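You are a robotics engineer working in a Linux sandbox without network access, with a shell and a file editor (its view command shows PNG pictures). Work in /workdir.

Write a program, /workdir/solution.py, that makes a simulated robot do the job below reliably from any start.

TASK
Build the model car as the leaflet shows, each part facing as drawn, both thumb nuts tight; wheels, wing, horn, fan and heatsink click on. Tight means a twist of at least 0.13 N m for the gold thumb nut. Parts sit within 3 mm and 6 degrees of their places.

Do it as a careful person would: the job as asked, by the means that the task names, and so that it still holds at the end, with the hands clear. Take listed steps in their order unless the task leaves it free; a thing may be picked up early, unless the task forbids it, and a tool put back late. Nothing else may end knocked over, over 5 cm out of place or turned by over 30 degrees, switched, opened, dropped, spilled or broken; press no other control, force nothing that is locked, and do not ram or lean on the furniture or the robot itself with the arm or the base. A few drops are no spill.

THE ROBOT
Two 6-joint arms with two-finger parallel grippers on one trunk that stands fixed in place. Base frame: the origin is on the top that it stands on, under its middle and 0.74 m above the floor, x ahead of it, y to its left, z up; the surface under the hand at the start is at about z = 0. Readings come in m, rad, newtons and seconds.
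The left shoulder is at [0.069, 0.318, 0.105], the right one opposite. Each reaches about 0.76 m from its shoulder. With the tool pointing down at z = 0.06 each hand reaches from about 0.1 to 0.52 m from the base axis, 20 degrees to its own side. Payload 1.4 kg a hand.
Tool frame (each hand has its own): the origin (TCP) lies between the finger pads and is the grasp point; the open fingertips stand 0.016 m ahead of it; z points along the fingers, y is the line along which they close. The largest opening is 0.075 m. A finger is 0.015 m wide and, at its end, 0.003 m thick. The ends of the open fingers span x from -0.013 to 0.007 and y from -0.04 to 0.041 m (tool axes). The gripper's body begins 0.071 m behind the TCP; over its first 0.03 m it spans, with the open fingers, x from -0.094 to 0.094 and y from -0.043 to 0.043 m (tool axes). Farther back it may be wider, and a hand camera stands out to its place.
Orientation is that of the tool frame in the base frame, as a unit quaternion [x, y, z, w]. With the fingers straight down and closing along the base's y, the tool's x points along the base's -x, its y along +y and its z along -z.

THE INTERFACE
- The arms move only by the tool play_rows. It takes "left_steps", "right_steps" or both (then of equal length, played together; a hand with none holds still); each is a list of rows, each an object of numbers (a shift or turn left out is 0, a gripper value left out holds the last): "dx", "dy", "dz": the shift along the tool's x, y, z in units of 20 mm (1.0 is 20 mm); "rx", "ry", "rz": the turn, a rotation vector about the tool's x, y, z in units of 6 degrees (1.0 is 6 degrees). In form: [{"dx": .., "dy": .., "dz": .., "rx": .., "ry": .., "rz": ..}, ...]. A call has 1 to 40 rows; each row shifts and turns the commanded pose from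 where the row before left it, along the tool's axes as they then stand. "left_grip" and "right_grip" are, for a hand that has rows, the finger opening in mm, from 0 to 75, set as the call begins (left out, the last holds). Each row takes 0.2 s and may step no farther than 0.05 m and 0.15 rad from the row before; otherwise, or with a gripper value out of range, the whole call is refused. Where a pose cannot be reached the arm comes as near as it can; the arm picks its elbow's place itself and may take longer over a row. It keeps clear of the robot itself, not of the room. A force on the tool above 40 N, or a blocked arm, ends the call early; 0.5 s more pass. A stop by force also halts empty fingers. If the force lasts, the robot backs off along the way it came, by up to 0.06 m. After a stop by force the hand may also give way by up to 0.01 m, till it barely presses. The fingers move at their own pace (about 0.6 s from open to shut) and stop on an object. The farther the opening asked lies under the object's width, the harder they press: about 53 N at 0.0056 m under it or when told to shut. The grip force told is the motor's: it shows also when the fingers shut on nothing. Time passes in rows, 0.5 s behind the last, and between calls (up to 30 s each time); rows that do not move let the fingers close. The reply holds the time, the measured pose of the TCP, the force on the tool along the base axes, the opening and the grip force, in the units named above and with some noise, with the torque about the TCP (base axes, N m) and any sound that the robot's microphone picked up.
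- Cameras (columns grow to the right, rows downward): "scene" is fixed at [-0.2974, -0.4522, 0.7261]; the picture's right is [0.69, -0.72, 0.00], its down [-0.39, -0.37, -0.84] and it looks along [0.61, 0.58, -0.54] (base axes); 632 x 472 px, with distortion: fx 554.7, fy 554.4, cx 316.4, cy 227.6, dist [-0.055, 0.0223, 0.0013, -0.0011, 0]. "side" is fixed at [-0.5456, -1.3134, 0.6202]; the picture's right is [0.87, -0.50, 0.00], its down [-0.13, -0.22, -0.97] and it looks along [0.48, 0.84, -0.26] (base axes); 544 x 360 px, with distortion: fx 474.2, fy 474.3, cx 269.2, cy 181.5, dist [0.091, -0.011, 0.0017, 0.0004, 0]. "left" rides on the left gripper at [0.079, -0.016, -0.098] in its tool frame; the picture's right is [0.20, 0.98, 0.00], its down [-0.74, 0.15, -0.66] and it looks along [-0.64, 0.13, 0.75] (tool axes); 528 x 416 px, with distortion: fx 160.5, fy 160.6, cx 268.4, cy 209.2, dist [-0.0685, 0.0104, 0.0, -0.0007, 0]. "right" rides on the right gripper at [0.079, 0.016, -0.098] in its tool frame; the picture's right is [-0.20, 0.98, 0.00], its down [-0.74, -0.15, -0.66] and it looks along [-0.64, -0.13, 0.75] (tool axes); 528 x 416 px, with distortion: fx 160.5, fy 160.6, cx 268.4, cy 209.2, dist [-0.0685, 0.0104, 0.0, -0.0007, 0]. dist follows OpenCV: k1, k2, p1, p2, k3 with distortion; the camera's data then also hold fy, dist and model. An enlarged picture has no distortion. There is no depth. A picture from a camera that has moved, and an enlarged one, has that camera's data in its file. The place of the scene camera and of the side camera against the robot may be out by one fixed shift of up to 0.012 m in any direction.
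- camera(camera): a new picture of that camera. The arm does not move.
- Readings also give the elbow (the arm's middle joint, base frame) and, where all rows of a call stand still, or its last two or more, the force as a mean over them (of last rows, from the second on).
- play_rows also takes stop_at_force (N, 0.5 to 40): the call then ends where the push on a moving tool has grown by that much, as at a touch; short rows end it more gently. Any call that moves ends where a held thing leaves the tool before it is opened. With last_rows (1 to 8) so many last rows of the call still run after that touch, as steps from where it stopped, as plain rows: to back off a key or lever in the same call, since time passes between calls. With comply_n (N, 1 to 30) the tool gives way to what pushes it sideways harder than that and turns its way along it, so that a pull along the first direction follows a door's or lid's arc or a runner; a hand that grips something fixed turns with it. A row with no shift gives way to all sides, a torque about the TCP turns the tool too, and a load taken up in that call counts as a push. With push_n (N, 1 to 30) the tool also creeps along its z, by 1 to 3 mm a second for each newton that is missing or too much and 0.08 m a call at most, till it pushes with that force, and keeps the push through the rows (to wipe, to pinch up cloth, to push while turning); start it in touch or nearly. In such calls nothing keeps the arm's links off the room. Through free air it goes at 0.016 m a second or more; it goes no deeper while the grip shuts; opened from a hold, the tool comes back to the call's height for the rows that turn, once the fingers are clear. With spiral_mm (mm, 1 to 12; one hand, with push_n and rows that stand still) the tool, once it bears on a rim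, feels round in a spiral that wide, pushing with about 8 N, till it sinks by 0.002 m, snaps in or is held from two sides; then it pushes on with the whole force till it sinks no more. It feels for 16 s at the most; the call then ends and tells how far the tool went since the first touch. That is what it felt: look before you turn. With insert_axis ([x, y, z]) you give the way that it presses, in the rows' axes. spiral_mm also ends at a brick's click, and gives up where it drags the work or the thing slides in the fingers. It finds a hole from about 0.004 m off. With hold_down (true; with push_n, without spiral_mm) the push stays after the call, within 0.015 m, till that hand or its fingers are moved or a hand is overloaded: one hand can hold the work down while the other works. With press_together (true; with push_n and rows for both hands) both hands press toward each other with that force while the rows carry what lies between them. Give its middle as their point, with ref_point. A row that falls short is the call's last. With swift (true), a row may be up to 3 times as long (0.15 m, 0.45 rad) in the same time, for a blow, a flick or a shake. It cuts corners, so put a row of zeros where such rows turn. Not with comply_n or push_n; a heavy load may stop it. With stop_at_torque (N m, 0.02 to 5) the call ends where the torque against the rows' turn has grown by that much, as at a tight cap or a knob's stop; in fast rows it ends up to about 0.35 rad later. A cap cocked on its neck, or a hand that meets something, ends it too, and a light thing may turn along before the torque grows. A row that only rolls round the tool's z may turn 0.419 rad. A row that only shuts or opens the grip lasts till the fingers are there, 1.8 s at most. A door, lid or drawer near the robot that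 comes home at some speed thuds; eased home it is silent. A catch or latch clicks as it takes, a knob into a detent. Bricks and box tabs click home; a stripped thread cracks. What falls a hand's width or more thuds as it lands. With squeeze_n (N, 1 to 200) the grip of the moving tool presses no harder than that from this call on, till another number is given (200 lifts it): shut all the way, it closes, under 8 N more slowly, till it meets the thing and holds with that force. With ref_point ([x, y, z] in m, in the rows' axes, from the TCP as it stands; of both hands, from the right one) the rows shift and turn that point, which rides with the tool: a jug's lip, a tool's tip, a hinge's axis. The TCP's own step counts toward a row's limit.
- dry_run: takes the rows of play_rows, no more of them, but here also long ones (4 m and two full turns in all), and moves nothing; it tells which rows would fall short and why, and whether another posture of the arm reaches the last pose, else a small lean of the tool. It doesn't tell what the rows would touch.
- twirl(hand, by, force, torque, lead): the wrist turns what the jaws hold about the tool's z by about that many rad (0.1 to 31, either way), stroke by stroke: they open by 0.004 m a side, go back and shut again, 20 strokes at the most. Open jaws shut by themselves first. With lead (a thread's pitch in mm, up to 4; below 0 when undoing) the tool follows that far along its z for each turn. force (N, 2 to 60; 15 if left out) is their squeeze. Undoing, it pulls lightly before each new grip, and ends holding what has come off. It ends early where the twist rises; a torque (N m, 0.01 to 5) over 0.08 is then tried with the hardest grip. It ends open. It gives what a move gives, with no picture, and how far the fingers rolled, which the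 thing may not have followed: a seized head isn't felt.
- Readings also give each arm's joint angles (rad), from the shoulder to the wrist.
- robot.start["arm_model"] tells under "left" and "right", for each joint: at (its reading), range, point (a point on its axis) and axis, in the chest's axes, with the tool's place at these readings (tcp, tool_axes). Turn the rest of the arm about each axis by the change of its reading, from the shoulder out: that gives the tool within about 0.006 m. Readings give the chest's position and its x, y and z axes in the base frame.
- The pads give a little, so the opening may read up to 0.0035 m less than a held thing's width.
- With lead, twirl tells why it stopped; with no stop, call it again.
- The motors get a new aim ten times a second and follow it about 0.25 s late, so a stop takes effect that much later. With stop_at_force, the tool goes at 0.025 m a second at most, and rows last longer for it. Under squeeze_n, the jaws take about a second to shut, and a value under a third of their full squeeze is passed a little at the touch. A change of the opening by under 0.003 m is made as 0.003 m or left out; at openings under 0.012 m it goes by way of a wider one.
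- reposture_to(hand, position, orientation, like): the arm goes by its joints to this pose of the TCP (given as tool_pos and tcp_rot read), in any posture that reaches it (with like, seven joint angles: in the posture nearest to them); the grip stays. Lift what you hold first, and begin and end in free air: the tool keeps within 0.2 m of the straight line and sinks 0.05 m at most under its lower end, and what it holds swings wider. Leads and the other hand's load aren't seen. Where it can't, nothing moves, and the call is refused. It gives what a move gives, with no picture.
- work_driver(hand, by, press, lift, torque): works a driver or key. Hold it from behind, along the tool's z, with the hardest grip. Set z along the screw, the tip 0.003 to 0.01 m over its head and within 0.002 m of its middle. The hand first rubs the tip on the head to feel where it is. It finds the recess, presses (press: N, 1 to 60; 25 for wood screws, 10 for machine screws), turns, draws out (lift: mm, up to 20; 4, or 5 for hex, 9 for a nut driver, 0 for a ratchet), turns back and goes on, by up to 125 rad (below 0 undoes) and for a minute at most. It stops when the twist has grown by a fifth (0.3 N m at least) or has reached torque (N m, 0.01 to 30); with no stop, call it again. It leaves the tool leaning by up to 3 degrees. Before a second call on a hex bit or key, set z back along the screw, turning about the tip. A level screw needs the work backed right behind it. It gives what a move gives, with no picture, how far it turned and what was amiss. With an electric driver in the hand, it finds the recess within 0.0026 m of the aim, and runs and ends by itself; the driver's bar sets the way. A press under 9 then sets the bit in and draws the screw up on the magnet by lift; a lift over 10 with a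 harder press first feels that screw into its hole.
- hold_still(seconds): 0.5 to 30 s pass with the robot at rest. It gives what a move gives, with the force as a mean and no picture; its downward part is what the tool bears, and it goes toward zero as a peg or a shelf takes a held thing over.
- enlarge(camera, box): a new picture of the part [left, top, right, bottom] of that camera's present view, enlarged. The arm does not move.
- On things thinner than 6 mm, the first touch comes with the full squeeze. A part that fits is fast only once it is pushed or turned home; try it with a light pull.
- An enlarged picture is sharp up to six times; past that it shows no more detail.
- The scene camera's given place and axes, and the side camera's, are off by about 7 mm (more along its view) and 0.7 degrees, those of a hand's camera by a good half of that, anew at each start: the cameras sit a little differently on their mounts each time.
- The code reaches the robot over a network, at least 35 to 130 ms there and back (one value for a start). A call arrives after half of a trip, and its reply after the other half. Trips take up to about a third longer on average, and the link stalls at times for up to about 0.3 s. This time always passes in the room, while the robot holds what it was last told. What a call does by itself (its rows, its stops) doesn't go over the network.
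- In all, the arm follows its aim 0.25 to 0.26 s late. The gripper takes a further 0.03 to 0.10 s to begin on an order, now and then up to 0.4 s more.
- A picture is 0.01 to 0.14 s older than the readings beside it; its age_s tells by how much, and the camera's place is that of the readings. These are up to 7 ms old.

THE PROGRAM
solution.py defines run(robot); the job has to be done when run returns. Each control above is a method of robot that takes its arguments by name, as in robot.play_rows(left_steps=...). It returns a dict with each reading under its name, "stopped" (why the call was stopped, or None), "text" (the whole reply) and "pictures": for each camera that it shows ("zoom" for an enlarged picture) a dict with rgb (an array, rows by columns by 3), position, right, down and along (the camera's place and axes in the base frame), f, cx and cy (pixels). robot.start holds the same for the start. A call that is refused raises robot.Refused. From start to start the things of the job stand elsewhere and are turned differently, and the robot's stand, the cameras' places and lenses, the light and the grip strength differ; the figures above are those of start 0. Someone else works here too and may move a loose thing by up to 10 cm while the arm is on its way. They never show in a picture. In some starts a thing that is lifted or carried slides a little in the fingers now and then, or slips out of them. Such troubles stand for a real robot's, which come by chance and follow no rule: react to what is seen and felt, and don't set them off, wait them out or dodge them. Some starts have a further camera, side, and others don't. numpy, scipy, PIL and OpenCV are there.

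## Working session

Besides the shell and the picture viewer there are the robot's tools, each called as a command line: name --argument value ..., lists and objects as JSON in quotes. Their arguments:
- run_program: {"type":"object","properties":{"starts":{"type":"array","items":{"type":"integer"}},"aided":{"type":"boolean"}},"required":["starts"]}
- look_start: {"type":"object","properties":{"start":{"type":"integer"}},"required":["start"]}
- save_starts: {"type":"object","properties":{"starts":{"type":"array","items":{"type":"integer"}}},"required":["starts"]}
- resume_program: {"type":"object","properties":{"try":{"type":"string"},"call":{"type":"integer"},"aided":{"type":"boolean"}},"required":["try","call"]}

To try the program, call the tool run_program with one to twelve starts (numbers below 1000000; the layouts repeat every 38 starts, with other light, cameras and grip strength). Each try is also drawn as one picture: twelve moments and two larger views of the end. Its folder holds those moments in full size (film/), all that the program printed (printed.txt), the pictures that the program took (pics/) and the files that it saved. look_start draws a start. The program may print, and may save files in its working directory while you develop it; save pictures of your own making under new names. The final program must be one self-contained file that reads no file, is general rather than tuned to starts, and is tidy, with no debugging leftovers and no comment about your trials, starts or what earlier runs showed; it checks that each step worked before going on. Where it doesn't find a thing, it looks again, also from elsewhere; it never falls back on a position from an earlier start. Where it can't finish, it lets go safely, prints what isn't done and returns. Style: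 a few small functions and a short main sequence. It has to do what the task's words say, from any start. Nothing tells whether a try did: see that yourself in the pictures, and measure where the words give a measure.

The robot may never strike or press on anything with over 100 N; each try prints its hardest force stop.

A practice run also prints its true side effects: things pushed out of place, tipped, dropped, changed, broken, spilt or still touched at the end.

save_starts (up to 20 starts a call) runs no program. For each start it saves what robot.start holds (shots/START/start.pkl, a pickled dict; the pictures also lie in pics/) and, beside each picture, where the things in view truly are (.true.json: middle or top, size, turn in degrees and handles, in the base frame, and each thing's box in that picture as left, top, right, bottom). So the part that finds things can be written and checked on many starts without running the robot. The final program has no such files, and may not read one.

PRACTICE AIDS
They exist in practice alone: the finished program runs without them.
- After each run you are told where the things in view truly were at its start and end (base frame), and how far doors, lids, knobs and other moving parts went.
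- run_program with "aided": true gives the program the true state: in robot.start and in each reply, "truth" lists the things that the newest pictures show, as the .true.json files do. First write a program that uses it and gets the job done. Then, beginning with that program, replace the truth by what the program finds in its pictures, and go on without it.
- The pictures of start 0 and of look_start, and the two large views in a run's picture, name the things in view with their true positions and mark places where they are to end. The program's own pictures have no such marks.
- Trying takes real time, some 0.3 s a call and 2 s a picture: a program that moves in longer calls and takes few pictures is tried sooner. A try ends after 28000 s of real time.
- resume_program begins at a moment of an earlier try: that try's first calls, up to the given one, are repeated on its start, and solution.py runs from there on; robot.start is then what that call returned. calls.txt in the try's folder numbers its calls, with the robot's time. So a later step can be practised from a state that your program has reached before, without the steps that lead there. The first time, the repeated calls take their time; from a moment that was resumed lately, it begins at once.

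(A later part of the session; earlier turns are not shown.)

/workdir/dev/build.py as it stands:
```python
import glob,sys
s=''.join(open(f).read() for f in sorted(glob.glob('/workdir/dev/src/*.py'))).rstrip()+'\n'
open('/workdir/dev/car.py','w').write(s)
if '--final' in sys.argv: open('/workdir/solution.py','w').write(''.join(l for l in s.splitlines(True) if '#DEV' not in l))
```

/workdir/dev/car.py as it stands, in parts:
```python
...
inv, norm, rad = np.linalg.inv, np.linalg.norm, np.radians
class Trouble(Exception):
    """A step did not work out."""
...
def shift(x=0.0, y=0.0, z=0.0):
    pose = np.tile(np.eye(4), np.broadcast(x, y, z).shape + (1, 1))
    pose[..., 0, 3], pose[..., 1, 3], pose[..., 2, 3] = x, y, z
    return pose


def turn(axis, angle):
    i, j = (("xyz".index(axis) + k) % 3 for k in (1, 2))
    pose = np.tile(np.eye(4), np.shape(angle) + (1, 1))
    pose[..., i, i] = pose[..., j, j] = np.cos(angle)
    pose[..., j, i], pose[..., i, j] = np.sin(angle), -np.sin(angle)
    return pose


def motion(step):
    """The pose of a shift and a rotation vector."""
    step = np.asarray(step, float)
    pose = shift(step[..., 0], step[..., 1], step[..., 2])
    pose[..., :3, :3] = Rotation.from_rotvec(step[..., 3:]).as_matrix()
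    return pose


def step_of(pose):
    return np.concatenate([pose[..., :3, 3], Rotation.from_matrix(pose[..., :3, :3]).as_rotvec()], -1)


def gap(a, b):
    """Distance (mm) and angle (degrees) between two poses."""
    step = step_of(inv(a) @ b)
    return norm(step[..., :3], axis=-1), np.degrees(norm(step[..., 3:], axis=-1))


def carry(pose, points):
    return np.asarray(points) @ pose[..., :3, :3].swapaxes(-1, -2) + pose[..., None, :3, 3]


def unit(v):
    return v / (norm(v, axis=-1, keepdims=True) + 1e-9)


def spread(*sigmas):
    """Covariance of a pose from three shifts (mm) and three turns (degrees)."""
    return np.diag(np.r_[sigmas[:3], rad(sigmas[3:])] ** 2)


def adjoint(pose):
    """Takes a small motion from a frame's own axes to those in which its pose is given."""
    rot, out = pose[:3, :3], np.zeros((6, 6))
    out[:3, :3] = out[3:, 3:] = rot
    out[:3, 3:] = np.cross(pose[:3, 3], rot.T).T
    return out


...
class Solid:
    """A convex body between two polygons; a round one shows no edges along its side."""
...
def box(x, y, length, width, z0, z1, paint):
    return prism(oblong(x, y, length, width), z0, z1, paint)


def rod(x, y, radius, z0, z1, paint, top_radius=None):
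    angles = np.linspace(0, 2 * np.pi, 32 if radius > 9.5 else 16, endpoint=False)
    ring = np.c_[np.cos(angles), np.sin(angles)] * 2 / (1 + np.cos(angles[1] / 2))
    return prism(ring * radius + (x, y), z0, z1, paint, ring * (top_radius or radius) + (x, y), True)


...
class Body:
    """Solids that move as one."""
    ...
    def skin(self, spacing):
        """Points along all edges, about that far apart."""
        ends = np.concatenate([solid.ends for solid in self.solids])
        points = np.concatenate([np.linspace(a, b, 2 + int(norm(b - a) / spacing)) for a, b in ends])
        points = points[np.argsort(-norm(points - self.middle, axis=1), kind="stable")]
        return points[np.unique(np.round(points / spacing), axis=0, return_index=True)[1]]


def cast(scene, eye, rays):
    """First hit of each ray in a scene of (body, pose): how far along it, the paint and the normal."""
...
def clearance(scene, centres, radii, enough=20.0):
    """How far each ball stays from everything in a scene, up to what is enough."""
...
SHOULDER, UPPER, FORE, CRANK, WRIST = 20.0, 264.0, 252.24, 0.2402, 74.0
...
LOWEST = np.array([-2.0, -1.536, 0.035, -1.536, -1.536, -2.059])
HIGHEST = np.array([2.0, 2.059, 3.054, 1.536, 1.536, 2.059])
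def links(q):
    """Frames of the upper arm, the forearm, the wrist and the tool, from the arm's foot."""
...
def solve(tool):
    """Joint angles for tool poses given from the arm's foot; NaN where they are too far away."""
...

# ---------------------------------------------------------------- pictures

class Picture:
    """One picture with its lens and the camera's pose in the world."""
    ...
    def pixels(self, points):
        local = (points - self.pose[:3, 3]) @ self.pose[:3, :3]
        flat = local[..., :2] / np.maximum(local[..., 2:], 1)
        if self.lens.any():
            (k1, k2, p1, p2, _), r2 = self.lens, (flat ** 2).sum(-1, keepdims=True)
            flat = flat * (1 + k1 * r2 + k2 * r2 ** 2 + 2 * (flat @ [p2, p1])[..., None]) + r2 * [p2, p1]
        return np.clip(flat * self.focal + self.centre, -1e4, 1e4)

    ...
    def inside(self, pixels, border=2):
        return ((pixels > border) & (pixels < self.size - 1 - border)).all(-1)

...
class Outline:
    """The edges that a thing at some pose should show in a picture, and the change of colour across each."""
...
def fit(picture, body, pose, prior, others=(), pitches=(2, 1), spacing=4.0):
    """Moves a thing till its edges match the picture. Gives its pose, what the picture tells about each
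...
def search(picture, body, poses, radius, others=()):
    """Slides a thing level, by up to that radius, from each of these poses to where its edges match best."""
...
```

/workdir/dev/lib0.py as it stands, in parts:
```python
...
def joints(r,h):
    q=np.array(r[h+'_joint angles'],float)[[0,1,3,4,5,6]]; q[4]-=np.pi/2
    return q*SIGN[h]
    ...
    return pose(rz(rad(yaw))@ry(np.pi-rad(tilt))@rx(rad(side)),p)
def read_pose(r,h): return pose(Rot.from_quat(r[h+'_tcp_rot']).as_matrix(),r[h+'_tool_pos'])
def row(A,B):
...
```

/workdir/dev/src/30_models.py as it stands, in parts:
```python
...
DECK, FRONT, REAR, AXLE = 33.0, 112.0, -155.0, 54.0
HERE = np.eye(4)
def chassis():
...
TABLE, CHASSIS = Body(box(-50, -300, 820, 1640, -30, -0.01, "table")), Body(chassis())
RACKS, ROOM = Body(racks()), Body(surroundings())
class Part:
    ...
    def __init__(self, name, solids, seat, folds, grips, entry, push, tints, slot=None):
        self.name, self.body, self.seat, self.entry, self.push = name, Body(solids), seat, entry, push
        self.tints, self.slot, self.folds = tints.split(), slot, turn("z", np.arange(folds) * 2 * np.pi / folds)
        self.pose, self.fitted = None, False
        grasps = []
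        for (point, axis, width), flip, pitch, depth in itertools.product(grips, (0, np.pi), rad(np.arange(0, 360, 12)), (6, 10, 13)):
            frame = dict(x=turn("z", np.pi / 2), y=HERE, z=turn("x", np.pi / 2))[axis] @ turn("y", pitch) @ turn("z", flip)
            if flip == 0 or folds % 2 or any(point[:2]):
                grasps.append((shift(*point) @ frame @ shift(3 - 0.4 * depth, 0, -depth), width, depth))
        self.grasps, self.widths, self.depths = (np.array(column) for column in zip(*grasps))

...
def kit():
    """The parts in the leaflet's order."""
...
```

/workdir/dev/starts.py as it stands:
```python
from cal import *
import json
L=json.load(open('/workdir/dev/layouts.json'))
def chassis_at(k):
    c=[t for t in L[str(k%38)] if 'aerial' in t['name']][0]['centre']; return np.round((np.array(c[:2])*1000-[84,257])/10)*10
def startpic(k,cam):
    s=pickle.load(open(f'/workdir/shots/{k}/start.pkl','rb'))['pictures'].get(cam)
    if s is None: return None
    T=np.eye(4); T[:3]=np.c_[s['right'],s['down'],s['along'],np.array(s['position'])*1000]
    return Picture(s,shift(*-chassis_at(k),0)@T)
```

View /workdir/pics/m.png

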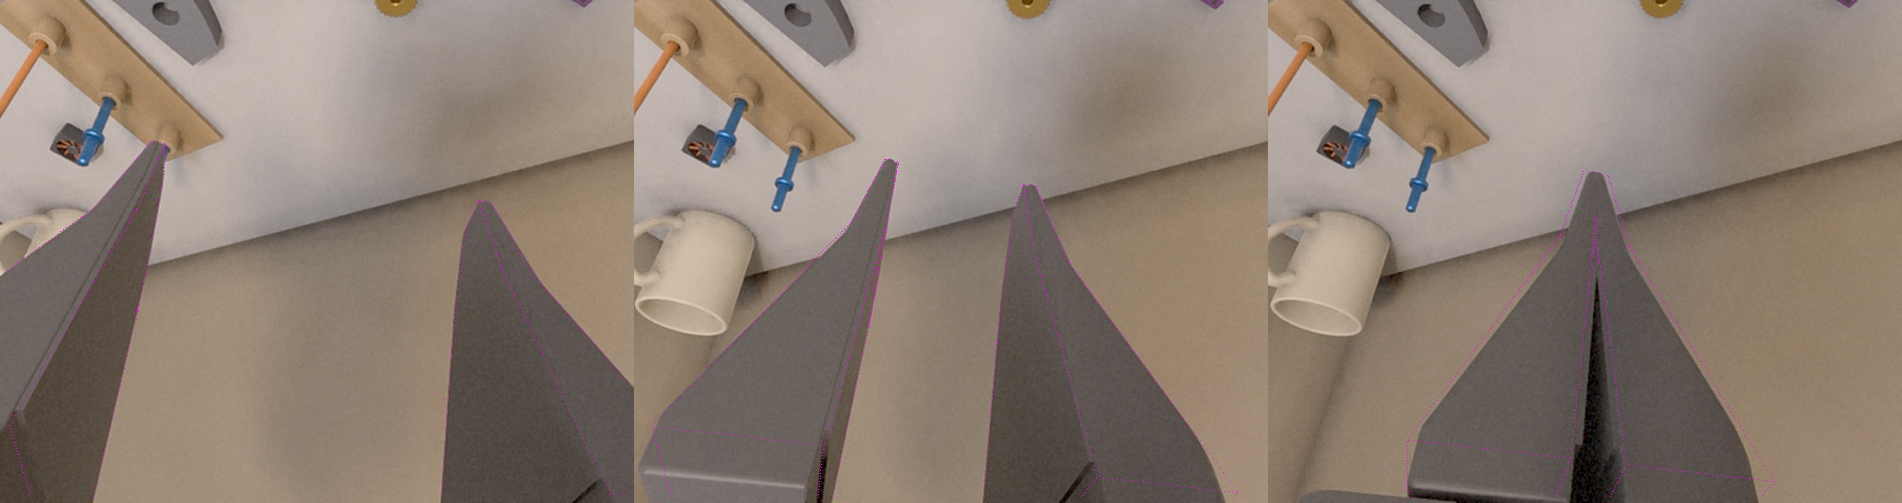

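```bash
cd /workdir; export OMP_NUM_THREADS=1 OPENBLAS_NUM_THREADS=1
cat > dev/src/50_arm.py <<'E'
# ---------------------------------------------------------------- the arms

FINGER = [(16, -1, 7, -0.2, 2.9), (-7.2, -24.5, 6, 0.3, 7.1), (-55.6, -69, 7.8, 3.9, 25.3)]  # z, x from, x to, y from, y to
PALM = box(-44, 0, 104, 118, -86, -56, "skip") + rod(-44, 0, 32, -185, -86, "skip")
WRIST_BALLS = np.array([(-65, 0, 0, 46), (0, 0, -20, 42), (-40, 0, -60, 46), (0, 0, -74, 48)])
FORE_BALLS = np.array([(0, 0, 0, 55), (-35, 0, 45, 55), (-25, 0, 100, 48), (-15, 0, 150, 45), (-8, 0, 200, 45)])
UPPER_BALLS = np.array([(0, 0, 150, 45), (0, 0, 210, 48)])
HOME = np.array([0, -0.55, 2.25, 1.2, 0, 0])
FLAWS = np.r_[25, 12, 12, rad([1, 1, 1.5]), rad([1, 1, 4, 1]), 2.5, 2.5, 3, rad([0.6, 0.6, 1]), rad([0.3, 0.2, 0.3, 0.3])]
SAG, PLAY, JITTER = rad([0.45, 0.05, 0.2, -0.35]), rad(0.12), spread(0.3, 0.3, 0.3, 0.08, 0.08, 0.08)


def fingers(opening, paint="skip"):
    rings = [np.array([(x0, y0, z), (x1, y0, z), (x1, y1, z), (x0, y1, z)]) + (0, opening / 2, 0) for z, x0, x1, y0, y1 in FINGER]
    return [Solid(a * (1, side, 1), b * (1, side, 1), paint) for a, b in zip(rings, rings[1:]) for side in (1, -1)]


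def hand_balls():
    """Balls that fill the hand: x, y, z, radius, and how each follows the opening."""
    balls = []
    for z in 14.4, 10, 4, -3, -12, -23, -36, -50:
        x0, x1, y0, y1 = (np.interp(-z, -np.array(FINGER)[:, 0], np.array(FINGER)[:, k]) for k in range(1, 5))
        radius = (y1 - y0) / 2
        for x in np.linspace(x0 + radius, x1 - radius, 2 + int((x1 - x0) / (3 * radius + 3))):
            balls += [(x, side * (y0 + radius), z, radius + 0.03 * (14 - z), side / 2) for side in (1, -1)]
    balls += [(x, y, -74, 18, 0) for x in (-83, -57, -32, -7) for y in (-32, 0, 32)]
    balls += [(-44, 0, z, 35, 0) for z in (-105, -140)] + [(83, 0, -103, 22, 0), (50, 0, -118, 19, 0), (15, 0, -118, 19, 0)]
    return np.array(balls)


def camera_pose(data):
    pose = shift(*1000 * np.asarray(data["position"]))
    pose[:3, :3] = Rotation.from_matrix(np.c_[data["right"], data["down"], data["along"]]).as_matrix()
    return pose


class Arm:
    """One arm. Its readings are off, so it keeps a model of its flaws that it learns from pictures of the chassis."""

    def __init__(self, robot, name):
        self.robot, self.name, self.sign = robot, name, np.array([-1, 1, 1, 1, -1, -1] if name == "left" else [1] * 6)
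        axes = 1000 * (np.array(robot.start["arm_model"][name]["point"]) + robot.start["chest position"])
        self.foot = self.base = shift(*axes[0, :2], axes[1, 2])
        self.q, self.slack, self.load, self.grasp = np.zeros(6), 0.0, None, None
        self.take(robot.start)
        self.command, self.opening = self.reading, self.width
        self.mount = inv(self.foot @ self.reading) @ camera_pose(robot.start["pictures"][name])
        self.lens = {key: value for key, value in robot.start["pictures"][name].items()}
        self.flaws, self.doubt, self.sightings, self.white = np.zeros(len(FLAWS)), np.diag(FLAWS ** 2), [], None
        self.balls = hand_balls()
        self.balls[-3:, 1] = self.mount[1, 3] * np.array([1, 0.6, 0.3])

    def take(self, reply):
        """Takes over the readings of a reply."""
        angles = (np.array(reply[self.name + "_joint angles"])[[0, 1, 3, 4, 5, 6]] - [0, 0, 0, 0, np.pi / 2, 0]) * self.sign
        self.reading = links(angles)[3]
        self.reading[:3, 3] = 1000 * np.array(reply[self.name + "_tool_pos"]) - self.foot[:3, 3]
        q = solve(self.reading)
        q = q if np.abs(q - angles).max() < 0.004 else angles
        self.slack, self.q = np.clip(self.slack - (q[0] - self.q[0]), -PLAY, PLAY), q
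        self.reply, self.width = reply, 1000 * reply[self.name + "_width"]

    # ---- where things truly are

    @staticmethod
    def errors(q, flaws):
        """True joint angles less their readings: fixed offsets, and the sag under the arm's weight."""
        upper, fore, wrist, tool = links(q)
        elbow, heel, hand = (norm(frame[..., :2, 3], axis=-1) for frame in (fore, wrist @ shift(z=-WRIST), tool @ shift(-44, 0, -90)))
        loads = np.stack([(hand + 0.8 * heel + 0.8 * elbow) / 1000, (hand + 0.8 * heel - 1.8 * elbow) / 500, (hand - heel) / 150,
                          np.sin(q[..., 4])], -1)
        return np.concatenate([0 * q[..., :1], flaws[6:10] + loads * (SAG + flaws[16:]), 0 * q[..., :1]], -1)

    def frames(self, q, flaws=None):
        """The links and the tool in the world, at these readings."""
        flaws = self.flaws if flaws is None else flaws
        *frames, tool = (self.base @ motion(flaws[:6]) @ frame for frame in links(q + self.errors(q, flaws)))
        return *frames, tool @ motion(flaws[10:16])

    def joints(self, tool):
        """The readings at which the tool is truly at these poses; NaN where it can't get."""
        true = solve(inv(self.base @ motion(self.flaws[:6])) @ tool @ inv(motion(self.flaws[10:16])))
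        q = true - self.errors(true - np.r_[0, self.flaws[6:10], 0], self.flaws)
        return np.where(((q > LOWEST + 0.02) & (q < HIGHEST - 0.02)).all(-1, keepdims=True) & (q[..., 2:3] > 0.42), q, np.nan)

    @property
    def posture(self):
        return self.q + [self.slack, 0, 0, 0, 0, 0]

    @property
    def tool(self):
        return self.frames(self.posture)[3]

    def sensitivity(self, q):
        """How each flaw moves the camera, in the world's axes."""
        back = inv(self.frames(q)[3])
        return np.stack([step_of(self.frames(q, self.flaws + 1e-4 * probe)[3] @ back) / 1e-4 for probe in np.eye(len(FLAWS))], -1)

    def camera_doubt(self):
        slopes, to_world = self.sensitivity(self.posture), adjoint(self.tool @ self.mount)
        return slopes @ self.doubt @ slopes.T + to_world @ JITTER @ to_world.T

    def learn(self, camera, told):
        """Adds where a picture shows the camera to be, and fits the flaws to all such pictures."""
        to_world = adjoint(camera)
        self.sightings.append((self.posture, camera, inv(inv(told + 1e-9 * np.eye(6)) + to_world @ JITTER @ to_world.T)))
        postures, cameras, trusts = (np.array(column) for column in zip(*self.sightings))
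        slopes = self.sensitivity(postures)
        for round_ in range(4):
            misses = step_of(cameras @ inv(self.frames(postures)[3] @ self.mount))
            weights = trusts / (1 + np.einsum("ni,nij,nj->n", misses, trusts, misses) / 12 * (round_ > 0))[:, None, None]
            weighted = slopes.swapaxes(1, 2) @ weights
            self.doubt = inv((weighted @ slopes).sum(0) + np.diag(FLAWS ** -2))
            self.flaws = self.flaws + self.doubt @ (np.einsum("nij,nj->i", weighted, misses) - self.flaws / FLAWS ** 2)

    def room(self, q, scene, opening, load=np.zeros((0, 3))):
        """How far each ball of the hand, of its load (points in the tool's frame) and of the arm stays from a scene."""
        upper, fore, wrist, tool = self.frames(q)
        hand = self.balls[:, :3] + np.multiply.outer(opening, np.outer(self.balls[:, 4], (0, 1, 0)))
        groups = [(tool, hand, self.balls[:, 3]), (tool, load, np.full(load.shape[-2], 0.5))]
        groups += [(frame, balls[:, :3], balls[:, 3]) for frame, balls in ((wrist, WRIST_BALLS), (fore, FORE_BALLS), (upper, UPPER_BALLS))]
        centres = np.concatenate([carry(frame, points) for frame, points, _ in groups], -2)
        radii, held = np.concatenate([radii for _, _, radii in groups]), len(self.balls) + load.shape[-2]
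        room = clearance(scene, centres, radii)
        local = carry(inv(upper), centres[..., :held, :])
        local[..., 2] -= np.clip(local[..., 2], 0, UPPER)
        room[..., :held] = np.minimum(room[..., :held], norm(local, axis=-1) - radii[:held] - 45)
        return room

    def bulk(self):
        """The arm as it stands, for the other one to keep away from."""
        upper, fore, wrist, tool = self.frames(self.q)
        return [(Body(box(0, 0, 100, 100, -40, UPPER + 50, "skip")), upper), (Body(box(-20, 0, 130, 100, -50, FORE + 45, "skip")), fore),
                (Body(box(-30, 0, 160, 90, -120, 45, "skip")), wrist), (Body(box(0, 0, 200, 130, -135, 18, "skip")), tool)]

    def hand(self):
        """What the hand hides from its own camera."""
        return Body(fingers(self.width) + PALM), self.tool

    # ---- moving

    def play(self, postures, grip=None, **options):
        """Plays rows through these readings. Tells whether they all ran."""
        poses = links(np.array(postures))[3] if len(postures) else self.command[None]
        if grip is not None:
            self.opening = options[self.name + "_grip"] = float(np.clip(grip, 0, 75))
        for chunk in np.array_split(poses, 1 + (len(poses) - 1) // 40):
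            steps = step_of(inv(np.r_[[self.command], chunk[:-1]]) @ chunk) / np.repeat([20, rad(6)], 3)
            rows = [dict(zip(("dx", "dy", "dz", "rx", "ry", "rz"), map(float, step))) for step in steps]
            self.take(self.robot.play_rows(**{self.name + "_steps": rows}, **options))
            self.command = chunk[-1]
            note_reply(self, options)  #DEV
            if self.reply["stopped"] or "out of reach" in self.reply["text"]:
                self.command = self.reading
                return False
        return True

    def swing(self, corners, grip=None):
        """Moves by the joints through these postures."""
        postures, last = [], solve(self.command)
        for corner in corners:
            samples = links(np.linspace(last, corner, 11))[3]
            far, turned = gap(samples[:-1], samples[1:])
            count = 1 + int(10 * max(far.max() / 32, turned.max() / 7.5))
            postures += [*np.linspace(last, corner, count + 1)[1:], corner]
            last = corner
        if not self.play(postures[:-1], grip):
            raise Trouble(f"the {self.name} arm was stopped on its way")
        self.command = self.command @ motion(0.3 * step_of(inv(self.command) @ self.reading))

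    def line(self, goal, pace):
        """Postures along a straight line to a pose of the tool."""
        start = self.tool
        far, turned = gap(start, goal)
        postures = self.joints(start @ motion(np.linspace(0, step_of(inv(start) @ goal), 2 + int(max(far / pace, turned / 4)))[1:]))
        if np.isnan(postures).any():
            raise Trouble(f"the {self.name} arm can't reach that far")
        return postures

    def slide(self, goal, pace=10.0, **options):
        return self.play(self.line(goal, pace), **options)

    def settle(self, goal, within=0.5, tries=8):
        """Nudges the command till the joints' friction has let the tool come to a pose."""
        for _ in range(tries):
            far, turned = gap(self.tool, goal)
            note_settle(self, goal)  #DEV
            if far < within and turned < 0.6 + within:
                return
            miss = self.line(goal, 100)[-1] - self.posture
            if not self.play([solve(self.command) + 0.8 * np.clip(miss, -0.02, 0.02)]):
                return

    def grip(self, opening, **options):
        self.play([], opening, **options)

    # ---- seeing

    def picture(self, point=None, radius=None):
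        """A picture from the hand; with a point, an enlarged one of the ball round it."""
        camera = self.tool @ self.mount
        if point is None:
            return Picture(self.robot.camera(camera=self.name)["pictures"][self.name], camera)
        wide = Picture(self.lens, camera)
        corners = wide.pixels(point + radius * unit(np.array(list(itertools.product((-1, 0, 1), repeat=3)))))
        zoom = np.clip((wide.size / np.ptp(corners, axis=0)).min(), 1.1, 5)
        corner = np.clip((corners.min(0) + corners.max(0) - wide.size / zoom) / 2, 0, wide.size - wide.size / zoom)
        frame = [int(value) for value in np.r_[corner, corner + wide.size / zoom]]
        return Picture(self.robot.enlarge(camera=self.name, box=frame)["pictures"]["zoom"], camera)

    def find_fingers(self):
        """Corrects the camera's place on the hand by where it sees the open fingers."""
        picture, body = self.picture(carry(self.tool, [(0, 0, -4)])[0], 42), Body(fingers(self.width, "black"))
        backdrop = (Body(box(0, 0, 2000, 2000, 200, 210, "table")), self.tool)
        guesses = [self.tool @ shift(*offset) for offset in [(0, 0, 0), *(5 * np.eye(3)), *(-5 * np.eye(3))]]
        pose, _, share = max((fit(picture, body, guess, spread(5, 5, 5, 1, 1, 1), [backdrop], (4, 2, 1)) for guess in guesses),
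                             key=lambda result: result[2])
        log("fingers", self.name, share, step_of(inv(self.tool) @ pose) * DEG); show("fingers", picture, body, pose, [backdrop])  #DEV
        if share > 0.5:
            self.mount = inv(pose) @ picture.pose
        return share > 0.5


E
cat > dev/src/45_dev.py <<'E'
import time, os, pickle  #DEV
np.set_printoptions(precision=2, suppress=True, linewidth=220)  #DEV
DEG, DEVS = np.array([1, 1, 1, 57.296, 57.296, 57.296]), dict(n=0, t=0, calls=0, file=None, save=True)  #DEV
def log(*a):  #DEV
    if DEVS["file"] is None: DEVS["file"] = open("log.txt", "w") if "runs" in os.getcwd() else __import__("sys").stdout  #DEV
    print(f"[{DEVS['calls']} t{DEVS['t']:.0f} c{time.process_time():.0f}]", *[round(float(x), 2) if isinstance(x, (float, np.floating)) else x for x in a], file=DEVS["file"], flush=True)  #DEV
def show(tag, picture, body=None, pose=None, others=(), more=()):  #DEV
    if not DEVS["save"]: return  #DEV
    im = (255 * (picture.rgb[..., ::-1] / 255.) ** .75).astype(np.uint8).copy()  #DEV
    for (b, p, ot), col in zip(([(body, pose, others)] if body else []) + list(more), [(0, 255, 0), (255, 0, 255), (0, 255, 255)] * 9):  #DEV
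        o = Outline(picture, b, p, ot, 4)  #DEV
        for u in o.pixels: im[int(round(u[1])), int(round(u[0]))] = col  #DEV
    DEVS["n"] += 1; name = f"v{DEVS['n']:03d}_{tag}".replace(" ", "_"); cv2.putText(im, name, (3, 12), 0, .42, (0, 255, 255), 1); cv2.imwrite(name + ".jpg", im, [1, 92])  #DEV
    pickle.dump(dict(png=cv2.imencode(".png", picture.rgb)[1], pose=picture.pose, lens=picture.lens, focal=picture.focal, centre=picture.centre, at=pose), open(name + ".pkl", "wb"))  #DEV
def note_reply(arm, options):  #DEV
    r = arm.reply; DEVS["t"] = r["time_s"]  #DEV
    odd = [l for l in r["text"].split("\n") if l and not l.startswith(("left_", "right_", "time_s", "chest", "left joints", "right joints"))]  #DEV
    if odd or r["stopped"]: log("  NOTE", arm.name, r["stopped"], odd, "F", r[arm.name + "_contact_force"])  #DEV
def note_settle(arm, goal):  #DEV
    if DEVS.get("settle"): log("    settle", (arm.tool - goal)[:3, 3], gap(arm.tool, goal)[1])  #DEV
E
cat > dev/src/60_cell.py <<'E'
# ---------------------------------------------------------------- the bench as the robot knows it

class Cell:
    def __init__(self, robot):
        self.robot, self.arms, self.parts = robot, [Arm(robot, "left"), Arm(robot, "right")], kit()
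        self.random, self.mounts = np.random.default_rng(0), HERE
        self.trunk = Body(rod(0, 0, 58, 0, 65, "skip") + rod(0, 0, 38, 65, 700, "skip") + [
            solid for x, y in (arm.foot[:2, 3] for arm in self.arms)
            for solid in box(x - 35, y, 84, 212, 0, 10, "skip") + box(x - 20, y, 115, 84, 0, 100, "skip")])

    def scene(self, arm, *without):
        """Everything that an arm could run into or that could be in its view, but these parts."""
        other = self.arms[arm is self.arms[0]]
        parts = [(part.body, part.pose) for part in self.parts if part.pose is not None and part not in without and part is not arm.load]
        return [(TABLE, HERE), (CHASSIS, HERE), (RACKS, HERE), (ROOM, HERE), (self.trunk, self.mounts), *other.bulk(), *parts]

    def view(self, arm, *without):
        """The scene, with the arm's own hand and load."""
        load = [(arm.load.body, arm.tool @ inv(arm.grasp))] if arm.load and arm.load not in without else []
        return self.scene(arm, *without) + [arm.hand()] + load

    def route(self, arm, goal, opening, extra=(), margin=14.0):
        """Postures by which an arm gets to a goal without touching anything."""
        scene = self.scene(arm) + list(extra)
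        load = carry(inv(arm.grasp), arm.load.skin) if arm.load else np.zeros((0, 3))
        ends = np.array([arm.q, goal])
        spare, places = arm.room(ends, scene, opening, load), arm.frames(ends)[3]

        def free(path):
            length = sum(gap(*arm.frames(np.array([path[0], path[1]]))[3]) * np.array([1, 3]))
            postures = np.linspace(*path, 3 + int(length / 12))
            far, turned = gap(places[:, None], arm.frames(postures)[3])
            needed = np.minimum((np.minimum(spare, spare.min(1, keepdims=True) + 4)[:, None] - 1 + 0.2 * (far + turned)[..., None]).min(0), margin)
            return (arm.room(postures, scene, opening, load) > needed).all()

        def raised(q):
            lifts = [(0, 0, 0), (-8, 0, 4), (0, -10, 4), (-16, 0, 8), (-20, 12, 4), (-12, -12, 12), (-30, 10, 10), (-40, 25, 0), (-35, 0, 20)]
            postures = np.clip(q + np.pad(rad(lifts), ((0, 0), (1, 2))), LOWEST + 0.03, HIGHEST - 0.03)
            return [q, *postures[1:], np.r_[q[0], HOME[1:4], q[4:]]]

        starts, goals, checked = raised(arm.q), raised(goal), {}
        for i, j in sorted(itertools.product(range(len(starts)), repeat=2), key=sum):
            legs = {(i, None): (arm.q, starts[i]), (None, j): (goals[j], goal), (i, j): (starts[i], goals[j])}
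            if all(checked[key] if key in checked else checked.setdefault(key, free(leg)) for key, leg in legs.items()):
                return [starts[i]] * (i > 0) + [goals[j]] * (j > 0) + [goal]
        raise Trouble(f"no free way for the {arm.name} arm")

    def travel(self, arm, goal, opening=None, extra=()):
        """Takes an arm to a posture, after the other has gone home."""
        other = self.arms[arm is self.arms[0]]
        if np.abs(other.q - HOME).max() > 0.1:
            other.swing(self.route(other, HOME, other.opening))
        width = arm.width if opening is None else max(arm.width, opening)
        arm.swing(self.route(arm, goal, width, extra), opening)

    def sight(self, arm, picture, roughly=False):
        """Sets a picture's pose right by the chassis in it, and lets the arm learn from that."""
        others, guesses = [entry for entry in self.view(arm) if entry[0] is not CHASSIS], [HERE]
        if roughly:
            eye = picture.pose
            tipped = [eye @ turn("x", angle) @ inv(eye) for angle in rad([0, 3.5, -3.5])[:1 if arm.sightings else 3]]
            guesses += [pose for _, pose in search(picture, CHASSIS, tipped, 20 if arm.sightings else 45, others[:1])]
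        doubt = arm.camera_doubt() * 2
        pose, told, share = max((fit(picture, CHASSIS, guess, doubt, others, (3, 2, 1) if roughly else (2, 1)) for guess in guesses),
                                key=lambda result: result[2])
        log("  sight", arm.name, share, "tcp off", step_of(inv(arm.tool) @ inv(pose) @ arm.tool) * DEG)  #DEV
        if roughly or share < 0.45: show("sight", picture, CHASSIS, pose, others)  #DEV
        if share > 0.45:
            picture.pose = inv(pose) @ picture.pose
            arm.learn(picture.pose, told)
        return share > 0.45

    def viewpoints(self, arm, targets, margin, count=25, reach=(170, 330)):
        """Free postures from which the hand's camera is aimed at one of these points, and which of them it then sees."""
        draw, n = self.random.uniform, 1500
        aims = targets[self.random.integers(len(targets), size=n)]
        heading = np.arctan2(*(aims - arm.base[:3, 3]).T[1::-1])
        tools = turn("z", heading) @ turn("y", rad(draw(115, 195, n))) @ turn("x", rad(draw(-40, 40, n))) @ turn("z", rad(draw(-100, 100, n)))
        cameras = tools @ arm.mount
        rays = unit(np.c_[draw(-0.3, 0.3, n), draw(-0.8, -0.45, n), np.ones(n)]) * draw(*reach, (n, 1))
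        tools[:, :3, 3] = aims - cameras[:, :3, 3] - np.einsum("nij,nj->ni", cameras[:, :3, :3], rays)
        postures = arm.joints(tools)
        postures = postures[~np.isnan(postures[:, 0])][:8 * count]
        scene = self.scene(arm)
        postures = postures[arm.room(postures, scene + [UNSEEN], 75).min(1, initial=20) >= margin][:count]
        hand, found = Body(fingers(75) + PALM), []
        for q in postures:
            tool = arm.frames(q)[3]
            found.append((q, visible(Picture(arm.lens, tool @ arm.mount), targets, scene + [(hand, tool)], 1.35 * reach[1])))
        return found


UNSEEN = Body(box(0, 0, 2000, 3000, 0, 42, "skip")), HERE


def visible(picture, points, scene, reach):
    rays = points - picture.pose[:3, 3]
    seen = picture.inside(picture.pixels(points), 18) & (norm(rays, axis=1) < reach) & (unit(rays) @ picture.pose[:3, 2] > 0.45)
    seen[seen] = cast(scene, picture.pose[:3, 3], rays[seen])[0] > 0.99
    return seen


def chassis_in(data):
    """Where a picture shows the chassis in the base frame, and how clearly."""
    picture, table = Picture(data, camera_pose(data)), [(TABLE, shift(400))]
    guesses = [shift(x, y) for x in (280, 400) for y in range(-240, 601, 120)]
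    found = [entry for guess in guesses for entry in search(picture, CHASSIS, [guess], 70, table)]
    fits = [fit(picture, CHASSIS, pose, spread(12, 12, 6, 0.6, 0.6, 2), table, (3, 2, 1)) for _, pose in sorted(found, key=lambda entry: -entry[0])[:3]]
    return max(((share, pose) for pose, _, share in fits), key=lambda entry: entry[0], default=(0, HERE))


def get_bearings(cell):
    """Folds the arms, finds the chassis, and lets each arm learn its flaws by looking at it from many postures."""
    for arm in cell.arms:
        arm.swing([arm.q + rad([0, -9, -3, 0, 0, 0]), np.r_[arm.q[0], HOME[1:]], HOME], 75)
    for camera in cell.robot.start["pictures"]:
        share, pose = chassis_in(cell.robot.camera(camera=camera)["pictures"][camera])
        log("chassis", camera, share, step_of(pose) * DEG)  #DEV
        if share > 0.4:
            break
    else:
        raise Trouble("the chassis is nowhere to be seen")
    cell.mounts = inv(shift(*pose[:2, 3]) @ turn("z", step_of(pose)[5]))
    for arm in cell.arms:
        arm.base = cell.mounts @ arm.foot
    marks = np.array([(x, y, DECK + 9.0) for x in (-45, 0, 45) for y in range(-180, 181, 45)])
    for arm in cell.arms:
        steady = arm.find_fingers()
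        for attempt in range(12):
            views = cell.viewpoints(arm, marks, 19, 25, (170, 330 if norm(arm.base[:2, 3]) < 620 else 450))
            if not views or len(arm.sightings) >= 7:
                break
            q = max(views, key=lambda view: view[1].sum() * min([2.5] + [norm((view[0] - old[0]) * (2, 1, 1, 1, 2, 1)) for old in arm.sightings]))[0]
            cell.travel(arm, q, extra=[UNSEEN])
            steady = steady or arm.find_fingers()
            cell.sight(arm, arm.picture(np.array([0, 0, DECK]), 130), roughly=len(arm.sightings) < 4)
        log("flaws", arm.name, arm.flaws * np.r_[DEG, [57.3] * 4, DEG, [57.3] * 4])  #DEV


E
python3 - <<'E'
s=open('/workdir/dev/src/30_models.py').read()
s=s.replace("        self.pose, self.fitted = None, False\n","        self.pose, self.fitted, self.skin = None, False, self.body.skin(9)\n")
open('/workdir/dev/src/30_models.py','w').write(s)
E
python3 dev/build.py; cat > dev/t6.py <<'E'
from starts import *
import time
for k in range(int(sys.argv[1]),38,2):
    s=pickle.load(open(f'/workdir/shots/{k}/start.pkl','rb')); t=time.time()
    sh,T=chassis_in(s['pictures']['scene']); print(k,round(sh,2),(T[:3,3]-np.r_[chassis_at(k),0]).round(),np.round(s['chest position'],4)[2],round(time.time()-t,1),end=' | ')
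E
python3 dev/t6.py 0 > /tmp/a & python3 dev/t6.py 1; wait; cat /tmp/a; python3 -c "
import sys; sys.path.insert(0,'dev')
from car import *
print([f[:3,3].round() for f in links(HOME)], np.degrees(HOME[1:4].sum()),len(hand_balls()))"
```

```text
1 0.7 [17. -5.  1.] 0.1053 0.9 | 3 0.55 [-18.  -4.  -7.] 0.1051 0.8 | 5 0.67 [ 13. -10.  -5.] 0.105 0.8 | 7 0.43 [ -9. -12. -10.] 0.105 0.9 | 9 0.68 [-4. -1. -4.] 0.1052 0.9 | 11 0.74 [14.  6. -2.] 0.1048 0.9 | 13 0.69 [-4. 10. -3.] 0.105 0.9 | 15 0.46 [4. 9. 1.] 0.105 0.7 | 17 0.69 [  6. -12. -12.] 0.1051 0.8 | 19 0.4 [ 9. 11.  5.] 0.105 0.7 | 21 0.41 [-3. 25.  1.] 0.1052 0.7 | 23 0.54 [ 10. -27.  -2.] 0.1051 0.7 | 25 0.64 [  6. -18.  -7.] 0.1049 0.8 | 27 0.68 [ 9. 14. -4.] 0.105 0.7 | 29 0.6 [-13. -10. -10.] 0.1051 0.9 | 31 0.56 [-23. -23.  -8.] 0.105 0.8 | 33 0.49 [10. 19. -3.] 0.1051 0.8 | 35 0.68 [ 12.   3. -10.] 0.1049 0.7 | 37 0.62 [-11.  11.   2.] 0.1051 0.7 | 0 0.67 [-19.  -0. -10.] 0.1049 0.9 | 2 0.54 [-27. -21.  -9.] 0.105 0.9 | 4 0.7 [-5. -1. -1.] 0.1052 0.9 | 6 0.65 [  7. -16. -16.] 0.105 0.9 | 8 0.59 [ 9. 17.  2.] 0.105 0.9 | 10 0.5 [-45. -24.  -3.] 0.1049 0.7 | 12 0.57 [ -7. -21.  -5.] 0.1048 0.9 | 14 0.37 [ -2. -22.  -7.] 0.105 0.9 | 16 0.61 [-13.   3.  -8.] 0.1051 0.9 | 18 0.62 [ 7. 11. -3.] 0.1048 0.9 | 20 0.65 [-12.  -6.  -9.] 0.1049 0.9 | 22 0.7 [-15.   4.  -4.] 0.1049 0.8 | 24 0.71 [-10.  -5.  -6.] 0.1049 0.7 | 26 0.6 [  8. -16.  -1.] 0.105 0.7 | 28 0.68 [ 0.  9. -2.] 0.105 0.7 | 30 0.37 [-16.  23.   5.] 0.1051 0.8 | 32 0.63 [  4. -12.  -2.] 0.105 0.7 | 34 0.65 [18. 12.  2.] 0.1049 0.6 | 36 0.44 [-9.  7. -1.] 0.1049 0.7 | [array([20.,  0.,  0.]), array([-118.,    0.,  225.]), array([150.,   0., 181.]), array([147.,   0.,   9.])] 166.15776058793872 75
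```

```bash
cd /workdir; ls -la dev dev/src; wc -l dev/src/*
```

```text
dev:
total 596
drwxr-xr-x 4 agent agent   4096 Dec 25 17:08 .
drwxr-xr-x 7 agent agent   4096 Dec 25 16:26 ..
drwxr-xr-x 2 agent agent   4096 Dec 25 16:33 __pycache__
-rw-r--r-- 1 agent agent    474 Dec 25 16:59 bench.pkl
-rw-r--r-- 1 agent agent    273 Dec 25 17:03 build.py
-rw-r--r-- 1 agent agent   1617 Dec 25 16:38 cal.py
-rw-r--r-- 1 agent agent  30177 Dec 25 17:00 cal_005_start0.pkl
-rw-r--r-- 1 agent agent  30177 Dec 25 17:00 cal_005_start11.pkl
-rw-r--r-- 1 agent agent  30177 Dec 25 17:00 cal_005_start25.pkl
-rw-r--r-- 1 agent agent  30177 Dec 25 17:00 cal_005_start4.pkl
-rw-r--r-- 1 agent agent  46023 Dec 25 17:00 cal_009_start0.pkl
-rw-r--r-- 1 agent agent 120331 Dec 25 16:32 calib.pkl
-rw-r--r-- 1 agent agent   1274 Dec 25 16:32 calib_data.py
-rw-r--r-- 1 agent agent   1773 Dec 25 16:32 calib_test.py
-rw-r--r-- 1 agent agent  50907 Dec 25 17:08 car.py
-rw-r--r-- 1 agent agent   6993 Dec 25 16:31 chassis.pkl
-rw-r--r-- 1 agent agent  15822 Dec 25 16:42 chassis2.pkl
-rw-r--r-- 1 agent agent   2121 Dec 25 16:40 fit2.py
-rw-r--r-- 1 agent agent   1653 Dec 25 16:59 fit_bench.py
-rw-r--r-- 1 agent agent   2525 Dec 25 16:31 fit_chassis.py
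-rw-r--r-- 1 agent agent   2792 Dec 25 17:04 fit_finger.py
-rw-r--r-- 1 agent agent   4898 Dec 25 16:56 fit_parts.py
-rw-r--r-- 1 agent agent  96372 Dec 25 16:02 layouts.json
-rw-r--r-- 1 agent agent   3920 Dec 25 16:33 lib0.py
-rw-r--r-- 1 agent agent   2146 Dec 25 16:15 metric.py
-rw-r--r-- 1 agent agent    614 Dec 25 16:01 mont.py
-rw-r--r-- 1 agent agent   2315 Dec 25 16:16 ortho.py
-rw-r--r-- 1 agent agent    668 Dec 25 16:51 plot.py
-rw-r--r-- 1 agent agent   2089 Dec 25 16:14 sag.py
-rw-r--r-- 1 agent agent   5783 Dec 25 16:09 sfm.py
-rw-r--r-- 1 agent agent   3669 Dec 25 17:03 shapefit.py
-rw-r--r-- 1 agent agent    579 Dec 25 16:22 show.py
drwxr-xr-x 2 agent agent   4096 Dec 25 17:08 src
-rw-r--r-- 1 agent agent    496 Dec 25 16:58 starts.py
-rw-r--r-- 1 agent agent    316 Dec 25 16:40 t1.py
-rw-r--r-- 1 agent agent    761 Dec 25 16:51 t2.py
-rw-r--r-- 1 agent agent    655 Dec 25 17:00 t3.py
-rw-r--r-- 1 agent agent   1957 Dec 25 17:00 t4.py
-rw-r--r-- 1 agent agent    847 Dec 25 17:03 t5.py
-rw-r--r-- 1 agent agent    324 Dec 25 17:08 t6.py

dev/src:
total 76
drwxr-xr-x 2 agent agent  4096 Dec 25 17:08 .
drwxr-xr-x 4 agent agent  4096 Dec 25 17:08 ..
-rw-r--r-- 1 agent agent  7997 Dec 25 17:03 10_geometry.py
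-rw-r--r-- 1 agent agent  1620 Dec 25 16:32 20_kinematics.py
-rw-r--r-- 1 agent agent  9321 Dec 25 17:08 30_models.py
-rw-r--r-- 1 agent agent  9030 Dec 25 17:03 40_vision.py
-rw-r--r-- 1 agent agent  1856 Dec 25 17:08 45_dev.py
-rw-r--r-- 1 agent agent 12737 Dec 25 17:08 50_arm.py
-rw-r--r-- 1 agent agent  8348 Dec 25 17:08 60_cell.py
  196 dev/src/10_geometry.py
   32 dev/src/20_kinematics.py
  129 dev/src/30_models.py
  162 dev/src/40_vision.py
   20 dev/src/45_dev.py
  223 dev/src/50_arm.py
  139 dev/src/60_cell.py
  901 total
```

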